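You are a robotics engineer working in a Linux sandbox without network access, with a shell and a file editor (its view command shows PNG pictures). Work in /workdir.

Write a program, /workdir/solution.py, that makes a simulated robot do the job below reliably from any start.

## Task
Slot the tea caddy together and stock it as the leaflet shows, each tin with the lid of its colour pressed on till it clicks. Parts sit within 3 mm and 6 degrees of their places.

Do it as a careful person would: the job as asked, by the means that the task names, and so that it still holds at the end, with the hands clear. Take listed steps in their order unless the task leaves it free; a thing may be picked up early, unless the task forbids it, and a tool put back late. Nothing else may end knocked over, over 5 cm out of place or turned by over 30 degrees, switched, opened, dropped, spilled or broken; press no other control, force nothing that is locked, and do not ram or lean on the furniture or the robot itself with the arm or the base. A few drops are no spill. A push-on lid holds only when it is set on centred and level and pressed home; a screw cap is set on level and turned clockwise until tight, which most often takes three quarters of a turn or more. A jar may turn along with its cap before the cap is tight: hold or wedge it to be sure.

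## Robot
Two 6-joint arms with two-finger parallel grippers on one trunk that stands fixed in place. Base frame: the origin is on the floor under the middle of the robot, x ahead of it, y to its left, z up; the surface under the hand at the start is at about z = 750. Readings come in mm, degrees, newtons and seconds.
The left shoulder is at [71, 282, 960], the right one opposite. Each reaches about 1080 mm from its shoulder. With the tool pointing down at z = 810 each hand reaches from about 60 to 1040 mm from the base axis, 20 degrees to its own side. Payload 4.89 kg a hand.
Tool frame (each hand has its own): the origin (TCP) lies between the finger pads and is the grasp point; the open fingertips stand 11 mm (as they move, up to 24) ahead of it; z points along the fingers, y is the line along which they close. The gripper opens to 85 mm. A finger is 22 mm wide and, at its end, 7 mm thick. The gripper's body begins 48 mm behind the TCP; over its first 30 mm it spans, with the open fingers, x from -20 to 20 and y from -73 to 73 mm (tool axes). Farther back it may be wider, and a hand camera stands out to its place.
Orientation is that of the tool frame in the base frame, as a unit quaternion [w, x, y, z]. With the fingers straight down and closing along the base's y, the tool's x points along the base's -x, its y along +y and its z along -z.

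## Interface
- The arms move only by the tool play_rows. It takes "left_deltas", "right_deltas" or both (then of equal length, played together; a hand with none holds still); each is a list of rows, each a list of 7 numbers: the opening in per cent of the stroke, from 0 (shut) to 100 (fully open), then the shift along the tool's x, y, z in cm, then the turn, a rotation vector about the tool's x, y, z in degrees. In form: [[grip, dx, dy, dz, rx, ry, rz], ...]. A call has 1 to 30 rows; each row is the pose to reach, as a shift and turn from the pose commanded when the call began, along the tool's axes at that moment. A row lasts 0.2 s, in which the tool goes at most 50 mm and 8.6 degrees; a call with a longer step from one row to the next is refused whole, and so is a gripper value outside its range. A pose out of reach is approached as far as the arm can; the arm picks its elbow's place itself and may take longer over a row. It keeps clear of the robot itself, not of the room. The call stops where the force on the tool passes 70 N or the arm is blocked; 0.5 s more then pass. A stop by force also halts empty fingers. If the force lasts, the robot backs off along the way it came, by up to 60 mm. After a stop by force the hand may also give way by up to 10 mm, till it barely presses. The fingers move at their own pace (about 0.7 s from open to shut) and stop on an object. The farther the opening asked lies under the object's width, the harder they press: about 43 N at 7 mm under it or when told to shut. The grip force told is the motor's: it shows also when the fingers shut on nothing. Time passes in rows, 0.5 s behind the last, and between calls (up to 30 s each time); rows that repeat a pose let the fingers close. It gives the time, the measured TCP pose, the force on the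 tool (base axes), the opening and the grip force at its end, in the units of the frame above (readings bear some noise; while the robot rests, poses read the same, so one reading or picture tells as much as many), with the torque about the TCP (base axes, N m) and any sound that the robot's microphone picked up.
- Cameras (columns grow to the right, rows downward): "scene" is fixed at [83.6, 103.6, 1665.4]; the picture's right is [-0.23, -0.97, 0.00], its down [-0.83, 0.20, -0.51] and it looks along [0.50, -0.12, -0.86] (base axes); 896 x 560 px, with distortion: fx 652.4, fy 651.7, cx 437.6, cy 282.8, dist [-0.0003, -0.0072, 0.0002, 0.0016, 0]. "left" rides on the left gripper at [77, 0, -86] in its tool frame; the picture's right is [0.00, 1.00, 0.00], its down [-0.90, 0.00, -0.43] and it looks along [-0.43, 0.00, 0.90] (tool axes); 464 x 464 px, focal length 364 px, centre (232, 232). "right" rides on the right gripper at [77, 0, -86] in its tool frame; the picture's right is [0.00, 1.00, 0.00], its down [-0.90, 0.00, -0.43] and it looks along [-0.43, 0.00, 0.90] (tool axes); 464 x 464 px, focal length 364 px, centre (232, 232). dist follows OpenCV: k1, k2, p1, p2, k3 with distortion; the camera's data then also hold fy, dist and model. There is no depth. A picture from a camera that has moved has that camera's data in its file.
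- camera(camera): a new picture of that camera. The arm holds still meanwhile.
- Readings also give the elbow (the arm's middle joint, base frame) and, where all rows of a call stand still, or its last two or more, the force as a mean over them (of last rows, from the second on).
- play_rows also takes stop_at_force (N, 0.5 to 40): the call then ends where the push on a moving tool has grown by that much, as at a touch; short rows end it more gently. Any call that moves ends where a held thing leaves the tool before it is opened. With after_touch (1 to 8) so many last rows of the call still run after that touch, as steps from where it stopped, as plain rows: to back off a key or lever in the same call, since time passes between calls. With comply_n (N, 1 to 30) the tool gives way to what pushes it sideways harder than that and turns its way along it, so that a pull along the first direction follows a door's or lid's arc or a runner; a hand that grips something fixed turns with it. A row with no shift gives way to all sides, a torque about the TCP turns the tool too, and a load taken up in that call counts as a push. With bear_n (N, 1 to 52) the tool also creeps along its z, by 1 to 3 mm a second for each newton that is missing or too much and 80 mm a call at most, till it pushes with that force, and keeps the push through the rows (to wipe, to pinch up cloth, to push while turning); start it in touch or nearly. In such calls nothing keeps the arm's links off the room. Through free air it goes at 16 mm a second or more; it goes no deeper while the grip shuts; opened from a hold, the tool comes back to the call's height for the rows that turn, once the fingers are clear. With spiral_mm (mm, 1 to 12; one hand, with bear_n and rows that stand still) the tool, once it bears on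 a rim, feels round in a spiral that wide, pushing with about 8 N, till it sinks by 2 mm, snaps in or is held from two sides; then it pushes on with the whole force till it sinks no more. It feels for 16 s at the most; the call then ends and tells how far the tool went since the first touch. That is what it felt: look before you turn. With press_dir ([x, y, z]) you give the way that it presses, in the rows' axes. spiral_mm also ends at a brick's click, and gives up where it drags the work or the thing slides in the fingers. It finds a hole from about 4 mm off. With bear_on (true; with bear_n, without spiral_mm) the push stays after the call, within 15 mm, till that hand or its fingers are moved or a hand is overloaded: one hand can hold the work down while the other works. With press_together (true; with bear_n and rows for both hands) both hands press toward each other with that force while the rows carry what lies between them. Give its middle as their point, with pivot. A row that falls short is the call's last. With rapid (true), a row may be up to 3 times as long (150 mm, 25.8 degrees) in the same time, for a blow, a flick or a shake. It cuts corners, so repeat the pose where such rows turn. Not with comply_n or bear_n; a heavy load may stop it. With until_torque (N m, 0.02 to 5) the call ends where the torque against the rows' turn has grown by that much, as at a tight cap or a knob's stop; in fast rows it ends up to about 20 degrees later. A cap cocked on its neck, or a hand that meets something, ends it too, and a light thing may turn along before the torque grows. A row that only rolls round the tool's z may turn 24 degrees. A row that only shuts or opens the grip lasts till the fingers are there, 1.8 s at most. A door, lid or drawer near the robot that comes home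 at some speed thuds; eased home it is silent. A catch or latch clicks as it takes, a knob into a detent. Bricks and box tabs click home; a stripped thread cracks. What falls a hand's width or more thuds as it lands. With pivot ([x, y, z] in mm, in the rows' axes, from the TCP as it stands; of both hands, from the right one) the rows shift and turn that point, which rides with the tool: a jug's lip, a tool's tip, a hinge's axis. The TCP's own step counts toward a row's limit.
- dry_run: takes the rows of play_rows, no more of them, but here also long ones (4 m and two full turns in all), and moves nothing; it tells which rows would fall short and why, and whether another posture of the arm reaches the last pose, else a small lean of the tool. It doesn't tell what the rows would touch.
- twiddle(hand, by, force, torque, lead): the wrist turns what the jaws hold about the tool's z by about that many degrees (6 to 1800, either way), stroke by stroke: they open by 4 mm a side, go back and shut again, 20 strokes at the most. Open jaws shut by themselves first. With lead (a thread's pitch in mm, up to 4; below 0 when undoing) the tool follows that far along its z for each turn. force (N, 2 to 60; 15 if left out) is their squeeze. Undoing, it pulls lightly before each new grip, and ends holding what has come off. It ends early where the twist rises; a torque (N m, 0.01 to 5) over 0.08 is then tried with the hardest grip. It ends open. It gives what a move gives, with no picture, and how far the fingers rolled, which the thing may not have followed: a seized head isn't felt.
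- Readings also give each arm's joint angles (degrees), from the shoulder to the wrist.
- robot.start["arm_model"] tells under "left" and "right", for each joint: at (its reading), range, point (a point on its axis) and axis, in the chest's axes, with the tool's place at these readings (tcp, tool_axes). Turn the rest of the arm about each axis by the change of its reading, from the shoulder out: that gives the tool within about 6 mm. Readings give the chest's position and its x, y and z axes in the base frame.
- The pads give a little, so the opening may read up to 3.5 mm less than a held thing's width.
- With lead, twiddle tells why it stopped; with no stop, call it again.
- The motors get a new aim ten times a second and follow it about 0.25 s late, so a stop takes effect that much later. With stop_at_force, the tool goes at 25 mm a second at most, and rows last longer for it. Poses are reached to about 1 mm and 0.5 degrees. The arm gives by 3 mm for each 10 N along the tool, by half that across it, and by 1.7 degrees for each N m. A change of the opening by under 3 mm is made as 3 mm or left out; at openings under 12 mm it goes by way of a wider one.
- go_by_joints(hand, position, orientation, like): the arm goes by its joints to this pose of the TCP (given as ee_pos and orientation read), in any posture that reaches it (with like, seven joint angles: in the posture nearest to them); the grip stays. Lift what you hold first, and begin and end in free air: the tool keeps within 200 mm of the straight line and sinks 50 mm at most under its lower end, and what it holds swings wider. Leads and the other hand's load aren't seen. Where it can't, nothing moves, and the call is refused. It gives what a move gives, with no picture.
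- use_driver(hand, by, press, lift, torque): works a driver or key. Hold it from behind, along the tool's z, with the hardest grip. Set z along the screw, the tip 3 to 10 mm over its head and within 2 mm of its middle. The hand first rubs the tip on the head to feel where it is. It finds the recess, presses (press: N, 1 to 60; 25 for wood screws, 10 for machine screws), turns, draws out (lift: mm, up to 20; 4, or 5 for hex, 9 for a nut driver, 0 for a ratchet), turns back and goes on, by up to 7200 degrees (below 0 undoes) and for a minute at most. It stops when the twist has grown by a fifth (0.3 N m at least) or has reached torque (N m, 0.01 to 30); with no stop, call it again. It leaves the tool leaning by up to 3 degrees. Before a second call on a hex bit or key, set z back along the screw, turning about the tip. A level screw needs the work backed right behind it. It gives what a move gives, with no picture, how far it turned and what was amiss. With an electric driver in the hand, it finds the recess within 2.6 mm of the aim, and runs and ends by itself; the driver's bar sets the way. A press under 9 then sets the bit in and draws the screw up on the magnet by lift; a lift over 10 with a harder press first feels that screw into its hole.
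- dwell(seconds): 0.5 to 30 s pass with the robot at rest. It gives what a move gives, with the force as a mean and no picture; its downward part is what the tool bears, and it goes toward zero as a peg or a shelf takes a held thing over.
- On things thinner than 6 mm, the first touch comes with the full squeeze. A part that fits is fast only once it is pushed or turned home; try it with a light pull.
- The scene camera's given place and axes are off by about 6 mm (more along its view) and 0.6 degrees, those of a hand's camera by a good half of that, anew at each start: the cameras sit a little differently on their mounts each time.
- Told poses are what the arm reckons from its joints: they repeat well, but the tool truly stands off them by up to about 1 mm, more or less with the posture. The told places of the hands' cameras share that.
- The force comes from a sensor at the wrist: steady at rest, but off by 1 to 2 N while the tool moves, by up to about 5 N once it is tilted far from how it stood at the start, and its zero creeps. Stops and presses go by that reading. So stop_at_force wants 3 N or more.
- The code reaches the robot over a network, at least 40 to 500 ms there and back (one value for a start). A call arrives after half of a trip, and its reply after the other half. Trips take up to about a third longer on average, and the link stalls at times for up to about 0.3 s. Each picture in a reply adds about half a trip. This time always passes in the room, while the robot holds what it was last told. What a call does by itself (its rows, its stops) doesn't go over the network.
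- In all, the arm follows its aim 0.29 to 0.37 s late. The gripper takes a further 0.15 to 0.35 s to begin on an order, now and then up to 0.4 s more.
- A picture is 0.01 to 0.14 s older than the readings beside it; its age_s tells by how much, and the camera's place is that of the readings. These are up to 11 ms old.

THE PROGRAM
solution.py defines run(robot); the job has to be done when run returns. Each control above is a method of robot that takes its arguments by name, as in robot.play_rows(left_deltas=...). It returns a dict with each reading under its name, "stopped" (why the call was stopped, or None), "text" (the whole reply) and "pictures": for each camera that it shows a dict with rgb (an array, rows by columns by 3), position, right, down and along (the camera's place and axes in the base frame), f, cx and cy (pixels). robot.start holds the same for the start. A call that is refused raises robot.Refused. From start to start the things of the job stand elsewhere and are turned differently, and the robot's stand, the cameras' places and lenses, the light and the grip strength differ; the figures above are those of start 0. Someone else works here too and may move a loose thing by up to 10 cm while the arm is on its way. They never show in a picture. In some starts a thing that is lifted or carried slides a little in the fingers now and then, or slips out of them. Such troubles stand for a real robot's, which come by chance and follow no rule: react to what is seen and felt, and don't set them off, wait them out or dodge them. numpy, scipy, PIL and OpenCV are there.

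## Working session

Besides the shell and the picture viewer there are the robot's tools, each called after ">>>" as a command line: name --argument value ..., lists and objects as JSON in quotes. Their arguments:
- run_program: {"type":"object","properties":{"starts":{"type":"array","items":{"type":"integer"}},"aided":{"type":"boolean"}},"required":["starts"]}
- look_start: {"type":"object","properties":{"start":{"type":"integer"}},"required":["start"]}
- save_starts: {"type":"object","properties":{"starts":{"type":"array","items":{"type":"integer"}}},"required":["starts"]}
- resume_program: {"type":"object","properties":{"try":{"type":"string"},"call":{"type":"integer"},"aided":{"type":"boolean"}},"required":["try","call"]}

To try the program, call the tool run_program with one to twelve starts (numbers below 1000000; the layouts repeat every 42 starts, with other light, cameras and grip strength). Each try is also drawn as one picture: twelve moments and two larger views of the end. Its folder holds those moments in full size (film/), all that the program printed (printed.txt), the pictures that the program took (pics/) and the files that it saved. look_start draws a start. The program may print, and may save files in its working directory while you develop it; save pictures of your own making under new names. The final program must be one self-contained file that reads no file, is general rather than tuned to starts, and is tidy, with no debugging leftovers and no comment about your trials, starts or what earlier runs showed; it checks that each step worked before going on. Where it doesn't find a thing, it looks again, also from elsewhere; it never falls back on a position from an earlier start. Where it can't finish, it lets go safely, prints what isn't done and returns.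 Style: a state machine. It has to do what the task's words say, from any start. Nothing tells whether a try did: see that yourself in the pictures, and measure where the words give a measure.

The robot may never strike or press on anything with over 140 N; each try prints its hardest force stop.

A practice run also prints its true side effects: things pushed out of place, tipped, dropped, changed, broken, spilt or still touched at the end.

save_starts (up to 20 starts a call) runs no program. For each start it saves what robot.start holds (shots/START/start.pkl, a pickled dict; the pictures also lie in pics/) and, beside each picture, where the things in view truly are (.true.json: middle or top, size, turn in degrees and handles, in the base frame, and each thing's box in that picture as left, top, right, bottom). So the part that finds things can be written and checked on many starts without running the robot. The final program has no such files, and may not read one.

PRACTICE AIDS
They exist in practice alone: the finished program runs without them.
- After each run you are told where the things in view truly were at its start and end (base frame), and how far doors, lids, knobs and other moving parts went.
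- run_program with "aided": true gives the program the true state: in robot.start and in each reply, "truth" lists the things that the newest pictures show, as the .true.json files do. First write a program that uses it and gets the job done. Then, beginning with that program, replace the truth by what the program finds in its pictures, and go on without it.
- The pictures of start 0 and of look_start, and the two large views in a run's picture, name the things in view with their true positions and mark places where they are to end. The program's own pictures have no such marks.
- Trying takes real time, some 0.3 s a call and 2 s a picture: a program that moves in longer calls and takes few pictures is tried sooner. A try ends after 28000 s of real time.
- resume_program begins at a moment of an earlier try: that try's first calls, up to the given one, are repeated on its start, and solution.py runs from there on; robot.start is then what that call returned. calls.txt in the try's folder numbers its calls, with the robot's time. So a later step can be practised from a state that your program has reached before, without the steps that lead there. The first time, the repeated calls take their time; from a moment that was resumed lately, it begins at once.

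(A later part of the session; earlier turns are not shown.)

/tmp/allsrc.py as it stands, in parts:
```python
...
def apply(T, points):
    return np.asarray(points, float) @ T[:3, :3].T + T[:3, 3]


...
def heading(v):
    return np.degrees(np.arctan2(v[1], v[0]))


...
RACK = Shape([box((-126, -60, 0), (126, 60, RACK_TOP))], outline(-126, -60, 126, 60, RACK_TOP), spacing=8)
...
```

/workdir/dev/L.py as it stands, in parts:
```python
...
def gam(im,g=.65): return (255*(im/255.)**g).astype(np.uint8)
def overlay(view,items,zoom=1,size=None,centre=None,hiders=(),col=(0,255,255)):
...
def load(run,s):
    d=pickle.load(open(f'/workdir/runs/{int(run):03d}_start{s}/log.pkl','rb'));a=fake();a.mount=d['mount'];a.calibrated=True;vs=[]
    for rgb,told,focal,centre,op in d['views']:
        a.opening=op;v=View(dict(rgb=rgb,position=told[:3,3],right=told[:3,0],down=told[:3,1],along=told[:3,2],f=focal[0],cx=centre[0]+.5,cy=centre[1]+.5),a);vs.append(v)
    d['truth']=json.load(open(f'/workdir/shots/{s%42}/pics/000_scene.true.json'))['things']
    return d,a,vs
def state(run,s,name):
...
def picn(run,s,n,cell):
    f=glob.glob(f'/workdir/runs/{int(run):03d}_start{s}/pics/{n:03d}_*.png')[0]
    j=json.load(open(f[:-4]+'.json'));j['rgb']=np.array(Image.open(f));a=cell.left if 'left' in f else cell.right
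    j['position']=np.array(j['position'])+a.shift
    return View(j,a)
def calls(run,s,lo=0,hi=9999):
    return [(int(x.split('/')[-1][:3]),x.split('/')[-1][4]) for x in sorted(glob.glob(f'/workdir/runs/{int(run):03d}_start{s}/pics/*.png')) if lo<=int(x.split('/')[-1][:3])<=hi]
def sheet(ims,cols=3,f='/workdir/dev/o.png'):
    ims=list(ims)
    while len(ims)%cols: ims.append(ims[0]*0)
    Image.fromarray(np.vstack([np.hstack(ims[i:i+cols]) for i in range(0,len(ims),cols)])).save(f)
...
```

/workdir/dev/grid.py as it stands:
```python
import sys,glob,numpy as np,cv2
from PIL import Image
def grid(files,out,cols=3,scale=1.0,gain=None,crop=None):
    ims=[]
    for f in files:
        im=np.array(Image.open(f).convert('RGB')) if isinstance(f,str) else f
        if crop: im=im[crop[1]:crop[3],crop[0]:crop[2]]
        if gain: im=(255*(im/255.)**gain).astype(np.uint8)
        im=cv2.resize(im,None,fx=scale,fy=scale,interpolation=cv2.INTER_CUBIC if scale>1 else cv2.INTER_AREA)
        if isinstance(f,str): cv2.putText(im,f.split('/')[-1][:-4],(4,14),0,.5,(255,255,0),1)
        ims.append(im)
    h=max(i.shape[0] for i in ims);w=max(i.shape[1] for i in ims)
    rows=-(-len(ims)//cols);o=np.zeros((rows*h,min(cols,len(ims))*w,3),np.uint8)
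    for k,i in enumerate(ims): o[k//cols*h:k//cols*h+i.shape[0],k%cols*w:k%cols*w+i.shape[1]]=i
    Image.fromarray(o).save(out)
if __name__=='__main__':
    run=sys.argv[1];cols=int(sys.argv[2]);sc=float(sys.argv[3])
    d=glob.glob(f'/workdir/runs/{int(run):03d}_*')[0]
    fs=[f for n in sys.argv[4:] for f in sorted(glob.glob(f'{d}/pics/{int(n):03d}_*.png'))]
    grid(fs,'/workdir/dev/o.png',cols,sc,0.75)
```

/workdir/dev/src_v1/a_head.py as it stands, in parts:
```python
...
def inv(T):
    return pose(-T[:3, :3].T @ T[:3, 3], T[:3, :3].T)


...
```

View /workdir/runs/053_start319/film.png

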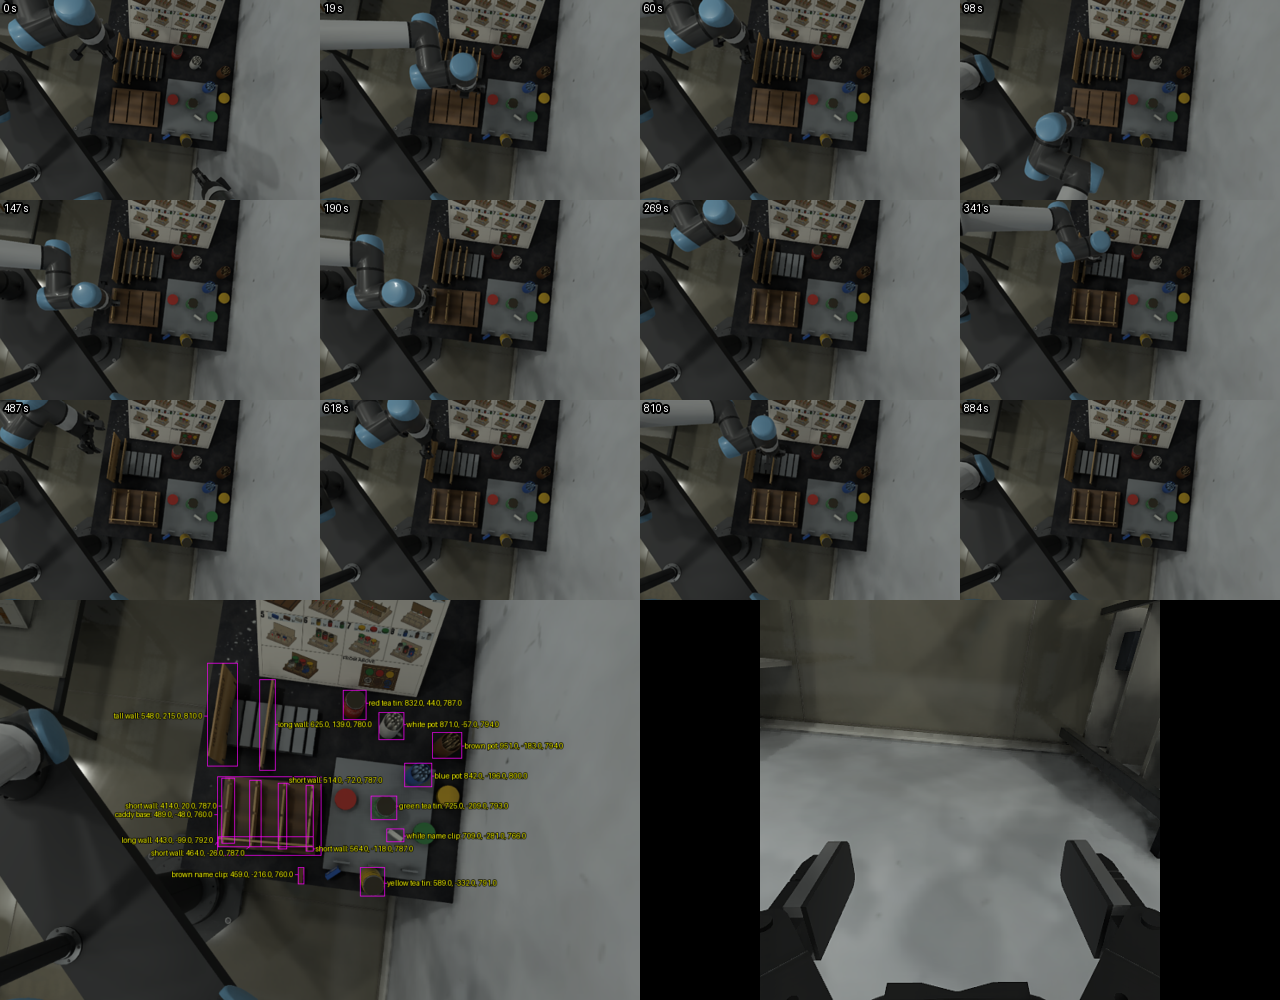

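```bash
cd /workdir; sed -n 170,290p runs/053_start319/calls.txt | awk '{printf "%s %s %s; ", $1,$2,substr($4,1,4)}'
```

```text
170 390.9 play; 171 392.2 play; 172 392.4 came; 173 394.0 play; 174 397.5 play; 175 415.1 play; 176 416.5 play; 177 433.9 play; 178 435.2 play; 179 437.1 play; 180 438.8 play; 181 439.0 came; 182 440.6 play; 183 444.5 play; 184 446.0 play; 185 448.0 play; 186 451.2 play; 187 451.4 came; 188 454.0 play; 189 456.1 play; 190 456.3 came; 191 458.2 play; 192 458.4 came; 193 460.8 play; 194 461.0 came; 195 465.0 play; 196 465.2 came; 197 471.5 play; 198 474.2 play; 199 474.4 came; 200 477.3 play; 201 477.5 came; 202 479.4 play; 203 479.6 came; 204 481.9 play; 205 482.1 came; 206 486.5 play; 207 486.8 came; 208 489.2 play; 209 489.4 came; 210 493.9 play; 211 494.2 came; 212 520.7 play; 213 520.9 came; 214 526.0 play; 215 526.2 came; 216 530.9 play; 217 532.4 play; 218 534.4 play; 219 536.0 play; 220 536.3 came; 221 538.1 play; 222 541.6 play; 223 544.7 play; 224 546.2 play; 225 548.1 play; 226 550.2 play; 227 554.3 play; 228 554.5 came; 229 557.2 play; 230 559.1 play; 231 559.3 came; 232 561.2 play; 233 561.5 came; 234 564.4 play; 235 564.6 came; 236 569.5 play; 237 569.8 came; 238 576.0 play; 239 577.5 play; 240 577.7 came; 241 580.4 play; 242 580.6 came; 243 582.6 play; 244 582.8 came; 245 586.4 play; 246 586.6 came; 247 592.1 play; 248 592.3 came; 249 594.9 play; 250 595.1 came; 251 599.4 play; 252 599.7 came; 253 618.5 play; 254 618.7 came; 255 621.6 play; 256 621.8 came; 257 624.1 play; 258 624.3 came; 259 628.3 play; 260 628.5 came; 261 634.0 play; 262 634.3 came; 263 635.9 play; 264 639.2 play; 265 643.2 play; 266 643.4 came; 267 646.0 play; 268 647.9 play; 269 648.1 came; 270 650.2 play; 271 650.4 came; 272 652.7 play; 273 653.0 came; 274 659.6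 play; 275 659.9 came; 276 661.5 play; 277 664.8 play; 278 668.9 play; 279 669.1 came; 280 671.5 play; 281 673.8 play; 282 674.0 came; 283 675.8 play; 284 676.1 came; 285 678.4 play; 286 678.6 came; 287 685.1 play; 288 685.3 came; 289 686.9 play; 290 690.2 play; 
```

```bash
cd /workdir/dev; cat > /tmp/s1.py <<'E'
from L import *
fs=sorted((x for x in glob.glob('/workdir/runs/053_start319/pics/*.png') if not x.split('/')[-1].startswith('000')),key=lambda x:int(x.split('/')[-1].split('_')[0]))
cams=[l.split() for l in open('/workdir/runs/053_start319/calls.txt') if 'camera' in l]
print(len(fs),len(cams))
ims=[]
for f,c in zip(fs,cams):
    if 150<=int(c[0])<=275:
        im=cv2.resize(gam(np.array(Image.open(f).convert('RGB'))),(232,232),interpolation=cv2.INTER_AREA)
        cv2.putText(im,f"c{c[0]} p{f.split('/')[-1][:3]} {c[1]}",(3,12),0,.42,(255,255,0));ims.append(im)
print(len(ims))
sheet(ims,8)
E
python /tmp/s1.py 2>&1 || (cp /tmp/s1.py ./s1_.py; python s1_.py)
```

```text
Traceback (most recent call last):
  File "/tmp/s1.py", line 1, in <module>
    from L import *
ModuleNotFoundError: No module named 'L'
132 132
43
```

>>> save_starts --starts '[319]'

```text
shots/319: start.pkl, pics/000_scene.true.json, pics/000_right.true.json, pics/000_left.true.json
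```

View /workdir/dev/o.png

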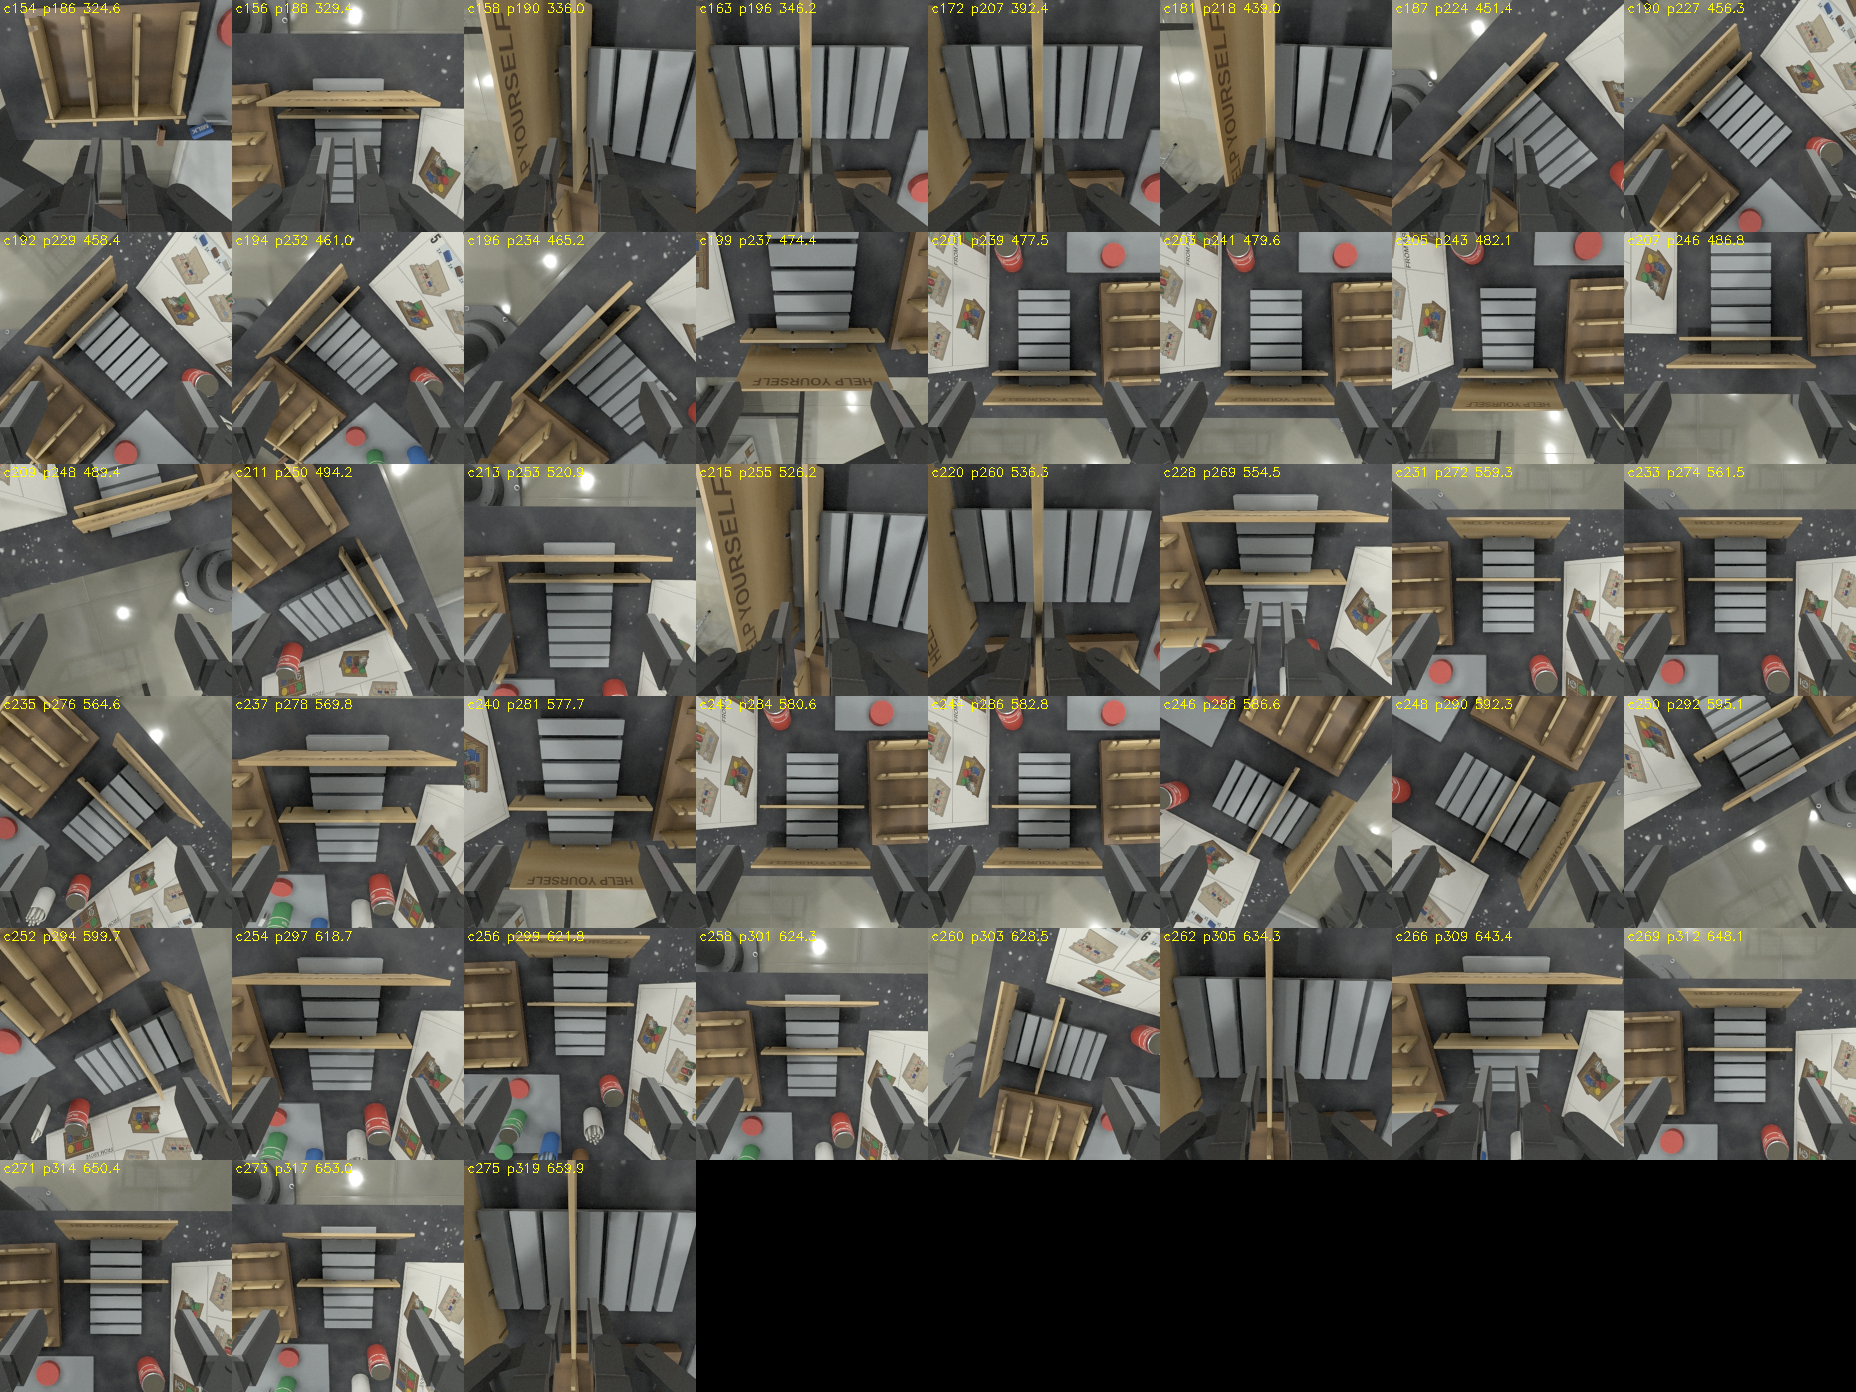

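```bash
cd /workdir/dev; sed -n 120,170p ../runs/053_start319/calls.txt | awk '{printf "%s %s %s; ", $1,$2,substr($4,1,4)}'; echo; cat ../src/e_parts.py | sed -n 1,140p
```

```text
120 249.9 play; 121 251.3 play; 122 253.2 play; 123 255.3 play; 124 257.6 play; 125 259.5 play; 126 261.6 play; 127 265.5 play; 128 265.7 came; 129 269.1 play; 130 269.3 came; 131 273.4 play; 132 273.6 came; 133 278.3 play; 134 279.9 play; 135 281.6 play; 136 283.1 play; 137 286.3 play; 138 290.2 play; 139 290.4 came; 140 294.3 play; 141 294.5 came; 142 299.2 play; 143 300.8 play; 144 302.9 play; 145 306.4 play; 146 306.6 came; 147 308.2 play; 148 311.9 play; 149 313.9 play; 150 316.5 play; 151 318.0 play; 152 320.1 play; 153 324.3 play; 154 324.6 came; 155 329.1 play; 156 329.4 came; 157 335.8 play; 158 336.0 came; 159 340.7 play; 160 342.2 play; 161 344.3 play; 162 345.9 play; 163 346.2 came; 164 347.8 play; 165 351.3 play; 166 368.9 play; 167 370.2 play; 168 387.7 play; 169 389.1 play; 170 390.9 play; 

# ---------------------------------------------------------------- the parts
# Each shape's origin is the middle of its underside. The caddy's x runs from left to right, its y to the back.

TABLE_Z = 750.0
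TABLE_WIDTH = 695.0
BASE_TOP, GROOVE_FLOOR, PITCH = 20.0, 10.0, 68.0
WALL_TOP = BASE_TOP + 44.0
NOTCH_DEPTH = 22.0
TRAY_TOP, FIN_TOP = 6.0, 26.5
RACK_FLOOR, RACK_TOP, RACK_PITCH = 8.0, 22.0, 34.0
TIN_HEIGHT, POT_HEIGHT, LID_HEIGHT, CLIP_HEIGHT = 74.0, 70.0, 14.0, 21.0
CLIP_DEPTH, LID_SEAT = 17.4, 65.7
TEA_COLOURS, POT_COLOURS = ("green", "red", "yellow"), ("white", "brown", "blue")


def outline(x0, y0, x1, y1, z):
    corners = [(x0, y0, z), (x1, y0, z), (x1, y1, z), (x0, y1, z)]
    return list(zip(corners, corners[1:] + corners[:1]))


def box_lines(x0, y0, z0, x1, y1, z1):
    return (outline(x0, y0, x1, y1, z0) + outline(x0, y0, x1, y1, z1)
            + [((x, y, z0), (x, y, z1)) for x in (x0, x1) for y in (y0, y1)])


def wall_shape(length, height, notches, from_top):
    """A 5 mm board along x with notches in its upper or lower edge."""
    cut, back = (height, 0.0) if from_top else (0.0, height)
    floor = height - NOTCH_DEPTH if from_top else NOTCH_DEPTH
    lead = cut + 1.5 * np.sign(floor - cut)
    ends = [-length / 2] + [x + side * 2.8 for x in notches for side in (-1, 1)] + [length / 2]
    detail, lines = [box((ends[0], -2.5, back), (ends[-1], 2.5, floor))], []
    for x0, x1 in zip(ends[::2], ends[1::2]):
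        detail.append(box((x0, -2.5, back), (x1, 2.5, lead)))
        detail.append(box((x0 + 1.5 * (x0 > ends[0]), -2.5, back), (x1 - 1.5 * (x1 < ends[-1]), 2.5, cut)))
        lines += [((x0 + 1, y, cut), (x1 - 1, y, cut)) for y in (-2.5, 2.5)]
    for y in (-2.5, 2.5):
        lines += [((ends[0], y, back), (ends[-1], y, back))] + [((x, y, 0), (x, y, height)) for x in (ends[0], ends[-1])]
        lines += [((x, y, floor), (x, y, lead)) for x in ends[1:-1]]
        lines += [((x - 2.2, y, floor), (x + 2.2, y, floor)) for x in notches]
    lines += [((x, -2.2, z), (x, 2.2, z)) for x in (ends[0], ends[-1]) for z in (0, height)]
    lines += [((x, -2.2, z), (x, 2.2, z)) for x in ends[1:-1] for z in (floor, lead)]
    return Shape([box((ends[0], -2.5, 0), (ends[-1], 2.5, height))], lines, detail=detail)


def joined(parts, spacing):
    """One shape made of (shape, pose) pairs."""
    return Shape([solid for shape, T in parts for solid in shape.at(T)],
                 [apply(T, line) for shape, T in parts for line in shape.lines
                  if np.linalg.norm(np.subtract(*line)) > 30], spacing=spacing,
                 detail=[solid.moved(T) for shape, T in parts for solid in shape.detail])


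GROOVES = PITCH * np.array([-1.5, -0.5, 0.5, 1.5])
BASE = Shape([box((-123, -90, 0), (123, 90, BASE_TOP))], outline(-123, -90, 123, 90, BASE_TOP))
GROOVED_BASE = Shape(BASE.solids,
                     BASE.lines + [((x + s, -78, BASE_TOP), (x + s, 78, BASE_TOP)) for x in GROOVES for s in (-3, 3)])
SHORT_WALL = wall_shape(160, 54, (-PITCH, 0, PITCH), True)
LONG_WALL = wall_shape(228, 44, GROOVES, False)
TALL_WALL = wall_shape(228, 105, GROOVES, False)
WALL_NAMES = {SHORT_WALL: "short wall", LONG_WALL: "long wall", TALL_WALL: "tall wall"}
WALL_PLACES = ([(SHORT_WALL, flat((x, 0, GROOVE_FLOOR), 90)) for x in GROOVES]
               + [(shape, flat((0, y, BASE_TOP))) for shape, y in zip((LONG_WALL, LONG_WALL, TALL_WALL), (-PITCH, 0, PITCH))])
TIN = Shape([drum(26, 0, 64), drum(24, 60, TIN_HEIGHT)], rims=[(26, 0), (24.3, 73.1), (22.65, 73.7)], sides=[(26.25, 2, 60)],
            spacing=3, detail=[drum(26, 0, 62), drum(24.2, 60, 72.9), drum(22.65, 60, 73.7)])
POT = Shape([drum(25, 0, POT_HEIGHT), drum(22, 60, 88)], rims=[(25, 0), (25.1, POT_HEIGHT), (22.8, POT_HEIGHT)],
            sides=[(25.15, 2, 68)], spacing=3, detail=[drum(25, 0, POT_HEIGHT), drum(20.5, 60, 86)])
LID = Shape([drum(27.3, 0, LID_HEIGHT)], rims=[(27.3, 0), (27.2, LID_HEIGHT - 0.2)], sides=[(27.3, 1, 13)], spacing=3)
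# The radii and heights at which a pot and a lid show their open ends, toward where and up to what angle.
MARKS = {POT: ((6, 14), (76, 80, 84), Z, 100), LID: ((22.5, 23.5), (0,), -Z, 62)}
CLIP = Shape([box((-20, -5.5, 0), (20, 5.5, CLIP_HEIGHT))], box_lines(-20, -5.5, 0, 20, 5.5, CLIP_HEIGHT), spacing=2)

TABLE = Shape([box((0, 0, -40), (TABLE_WIDTH, 1200, 0))],
              [((0, 0, 0), (TABLE_WIDTH, 0, 0))] + [((x, 0, 0), (x, 700, 0)) for x in (0, TABLE_WIDTH)], spacing=10)
ROOM_WALL = box((TABLE_WIDTH, -2000, -750), (TABLE_WIDTH + 400, 2500, 1500))
TRAY = Shape([box((-130, -145, 0), (130, 145, TRAY_TOP))]
             + [box((x - 20, -124, 0), (x + 20, -119.4, FIN_TOP)) for x in (-80, 4, 88)],
             outline(-130, -145, 130, 145, TRAY_TOP), spacing=8)
RACK = Shape([box((-126, -60, 0), (126, 60, RACK_TOP))], outline(-126, -60, 126, 60, RACK_TOP), spacing=8)
RACK_WALLS = [TALL_WALL, LONG_WALL, LONG_WALL] + [SHORT_WALL] * 4
SHEET = pose((0, 0, 8.5), turn(X * 59.7))
LEAFLET = Shape([box((-210, 0, -4), (210, 299, 0)).moved(SHEET), box((-210, 0, 0), (210, 170, 4)),
                 box((-210, 100, 0), (210, 170, 170))],
                [apply(SHEET, line) for line in outline(-210, 0, 210, 299, 0)], spacing=8)
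LEAFLET.detail = []
PLAN_MIDDLE, PLAN_PITCH, PLAN_TINS, PLAN_POTS = 100.6, 25.6, 58.0, 32.5
ROBOT_BODY = [box((-110, -520, 0), (150, 520, 800)), drum(45, 800, 1500).moved(pose((-40, 0, 0))),
              drum(70, 790, 900).moved(pose((60, 420, 0))), drum(70, 790, 900).moved(pose((60, -420, 0)))]

# The middles of the areas in which the fixtures are searched for, along the table's axes.
BASE_ON_TABLE, RACK_ON_TABLE = flat((185, 160, 0)), flat((199, 390, 0))
TRAY_ON_TABLE, LEAFLET_ON_TABLE = flat((485, 185, 0)), flat((320, 550, 0))
STOCK_AREA, LEAFLET_AREA = box((0, 0, 0), (TABLE_WIDTH, 1200, 120)), box((0, 490, 0), (TABLE_WIDTH - 130, 1200, 275))


def rack_slot(index):
    return flat(((index - 3) * RACK_PITCH, 0, RACK_FLOOR), 90)


FULL_RACK = joined([(shape, rack_slot(i)) for i, shape in enumerate(RACK_WALLS)], 8)
ON_TABLE = (8, 8, 1.0, 0, 0, 3)
```

```bash
cd /workdir/dev; rm -f s1_.py; time python replay.py 53 319; cat > a1.py <<'E'
from L import *
j=state(53,319,'/workdir/dev/lay_319.pkl');c=j.cell
print('rack',c.rack.T[:3,3],heading(c.rack.T[:3,0]),'table',c.table.T[:3,3],heading(c.table.T[:3,0]))
for p in c.parts: print(p.name,None if p.T is None else (p.middle,apply(inv(c.rack.T),p.T[:3,3])))
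for t in json.load(open('/workdir/shots/319/pics/000_scene.true.json'))['things']: print(t)
ims=[]
for n in (25,27,188,190,196,227,229,232,253,269,272,274,276,297,305):
    v=picn(53,319,n,c);v.held=[]
    im=overlay(v,[(RACK,c.rack.T)]+[(p.shape,p.T) for p in c.parts[:2]]);cv2.putText(im,str(n),(3,14),0,.5,(255,255,0));ims.append(im)
sheet(ims,4)
E
python a1.py
```

```text
calibrate survey map_fixtures list_steps find_stock calibrate_right next_step rack [643.   120.76 749.84] -44.99589222177023 table [227.02 -13.79 749.84] -45.00041277243841
tall wall (array([570.87, 192.88, 810.34]), array([-102.,    0.,    8.]))
long wall (array([594.92, 168.84, 779.84]), array([-68.,   0.,   8.]))
long wall (array([618.96, 144.8 , 779.84]), array([-34.,   0.,   8.]))
short wall (array([643.  , 120.76, 784.84]), array([0., 0., 8.]))
short wall (array([667.05,  96.72, 784.84]), array([34.,  0.,  8.]))
short wall (array([691.09,  72.68, 784.84]), array([68.,  0.,  8.]))
short wall (array([715.13,  48.64, 784.84]), array([102.,   0.,   8.]))
green lid (array([ 769.45, -322.8 ,  762.84]), array([ 403.04, -224.25,    6.  ]))
red lid (array([ 666.21, -133.05,  762.83]), array([ 195.86, -163.07,    6.  ]))
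yellow lid (array([ 879.32, -287.48,  756.84]), array([ 455.76, -121.6 ,    0.01]))
green tin (array([ 724.27, -208.  ,  787.84]), array([ 289.92, -175.03,    6.  ]))
red tin (array([831.2 ,  44.13, 781.85]), array([187.26,  78.88,   0.01]))
yellow tin (array([ 589.31, -330.56,  786.61]), array([ 281.14, -351.02,    5.36]))
white pot (array([870.98, -56.09, 784.86]), array([286.26,  36.13,   0.02]))
brown pot (array([ 950.73, -182.22,  784.84]), array([431.84,   3.33,   0.  ]))
blue pot (array([ 841.84, -195.3 ,  790.84]), array([364.09, -82.92,   6.01]))
white name clip (array([ 707.81, -280.94,  766.33]), array([ 329.85, -238.24,    6.  ]))
brown name clip (array([ 459.09, -215.52,  760.29]), array([ 107.7 , -367.84,   -0.04]))
blue name clip (array([ 526.54, -259.31,  764.31]), array([ 186.31, -348.28,    4.36]))
{'name': 'caddy base', 'centre': [491.0, -47.0, 760.0], 'size': [246.0, 180.0, 20.0], 'yaw': -43.0, 'tilt': 0, 'foot_top_z': [750.0, 770.0], 'box': [304, 245, 450, 356]}
{'name': 'short wall', 'centre': [643.0, 120.0, 785.0], 'size': [160.0, 5.0, 54.0], 'yaw': 45.0, 'tilt': 0, 'foot_top_z': [758.0, 812.0], 'box': [379, 128, 396, 222]}
{'name': 'short wall', 'centre': [668.0, 96.0, 785.0], 'size': [160.0, 5.0, 54.0], 'yaw': 45.0, 'tilt': 0, 'foot_top_z': [758.0, 812.0], 'box': [399, 130, 415, 224]}
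{'name': 'short wall', 'centre': [692.0, 72.0, 785.0], 'size': [160.0, 5.0, 54.0], 'yaw': 45.0, 'tilt': 0, 'foot_top_z': [758.0, 812.0], 'box': [418, 133, 433, 227]}
{'name': 'short wall', 'centre': [716.0, 48.0, 785.0], 'size': [160.0, 5.0, 54.0], 'yaw': 45.0, 'tilt': 0, 'foot_top_z': [758.0, 812.0], 'box': [437, 135, 451, 228]}
{'name': 'long wall', 'centre': [619.0, 144.0, 780.0], 'size': [228.0, 5.0, 44.0], 'yaw': 45.0, 'tilt': 0, 'foot_top_z': [758.0, 802.0], 'box': [358, 110, 382, 237]}
{'name': 'long wall', 'centre': [595.0, 168.0, 780.0], 'size': [228.0, 5.0, 44.0], 'yaw': 45.0, 'tilt': 0, 'foot_top_z': [758.0, 802.0], 'box': [339, 108, 363, 235]}
{'name': 'tall wall', 'centre': [571.0, 192.0, 810.0], 'size': [228.0, 5.0, 105.0], 'yaw': 45.0, 'tilt': 0, 'foot_top_z': [758.0, 863.0], 'box': [313, 91, 345, 233]}
{'name': 'green tea tin', 'centre': [725.0, -209.0, 793.0], 'size': [52.0, 52.0, 74.0], 'yaw': -45.0, 'tilt': 0, 'foot_top_z': [756.0, 830.0], 'box': [519, 274, 555, 307]}
{'name': 'red tea tin', 'centre': [832.0, 44.0, 787.0], 'size': [52.0, 52.0, 74.0], 'yaw': -26.0, 'tilt': 0, 'foot_top_z': [750.0, 824.0], 'box': [480, 126, 512, 167]}
{'name': 'yellow tea tin', 'centre': [589.0, -332.0, 791.0], 'size': [52.0, 52.0, 74.0], 'yaw': -91.0, 'tilt': 11, 'foot_top_z': [748.0, 835.0], 'box': [504, 374, 538, 414]}
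{'name': 'white pot', 'centre': [871.0, -57.0, 794.0], 'size': [50.0, 50.0, 88.0], 'yaw': 28.0, 'tilt': 0, 'foot_top_z': [750.0, 838.0], 'box': [530, 157, 565, 195]}
{'name': 'white name clip', 'centre': [709.0, -281.0, 766.0], 'size': [40.0, 11.0, 21.0], 'yaw': -74.0, 'tilt': 0, 'foot_top_z': [756.0, 777.0], 'box': [541, 320, 565, 338]}
{'name': 'brown pot', 'centre': [951.0, -183.0, 794.0], 'size': [50.0, 50.0, 88.0], 'yaw': -6.0, 'tilt': 0, 'foot_top_z': [750.0, 838.0], 'box': [605, 185, 646, 221]}
{'name': 'brown name clip', 'centre': [459.0, -216.0, 760.0], 'size': [40.0, 11.0, 21.0], 'yaw': 46.0, 'tilt': 0, 'foot_top_z': [750.0, 771.0], 'box': [417, 374, 425, 397]}
{'name': 'blue pot', 'centre': [842.0, -196.0, 800.0], 'size': [50.0, 50.0, 88.0], 'yaw': 29.0, 'tilt': 0, 'foot_top_z': [756.0, 844.0], 'box': [566, 228, 604, 261]}
real	0m14.694s
user	0m14.764s
sys	0m0.232s
```

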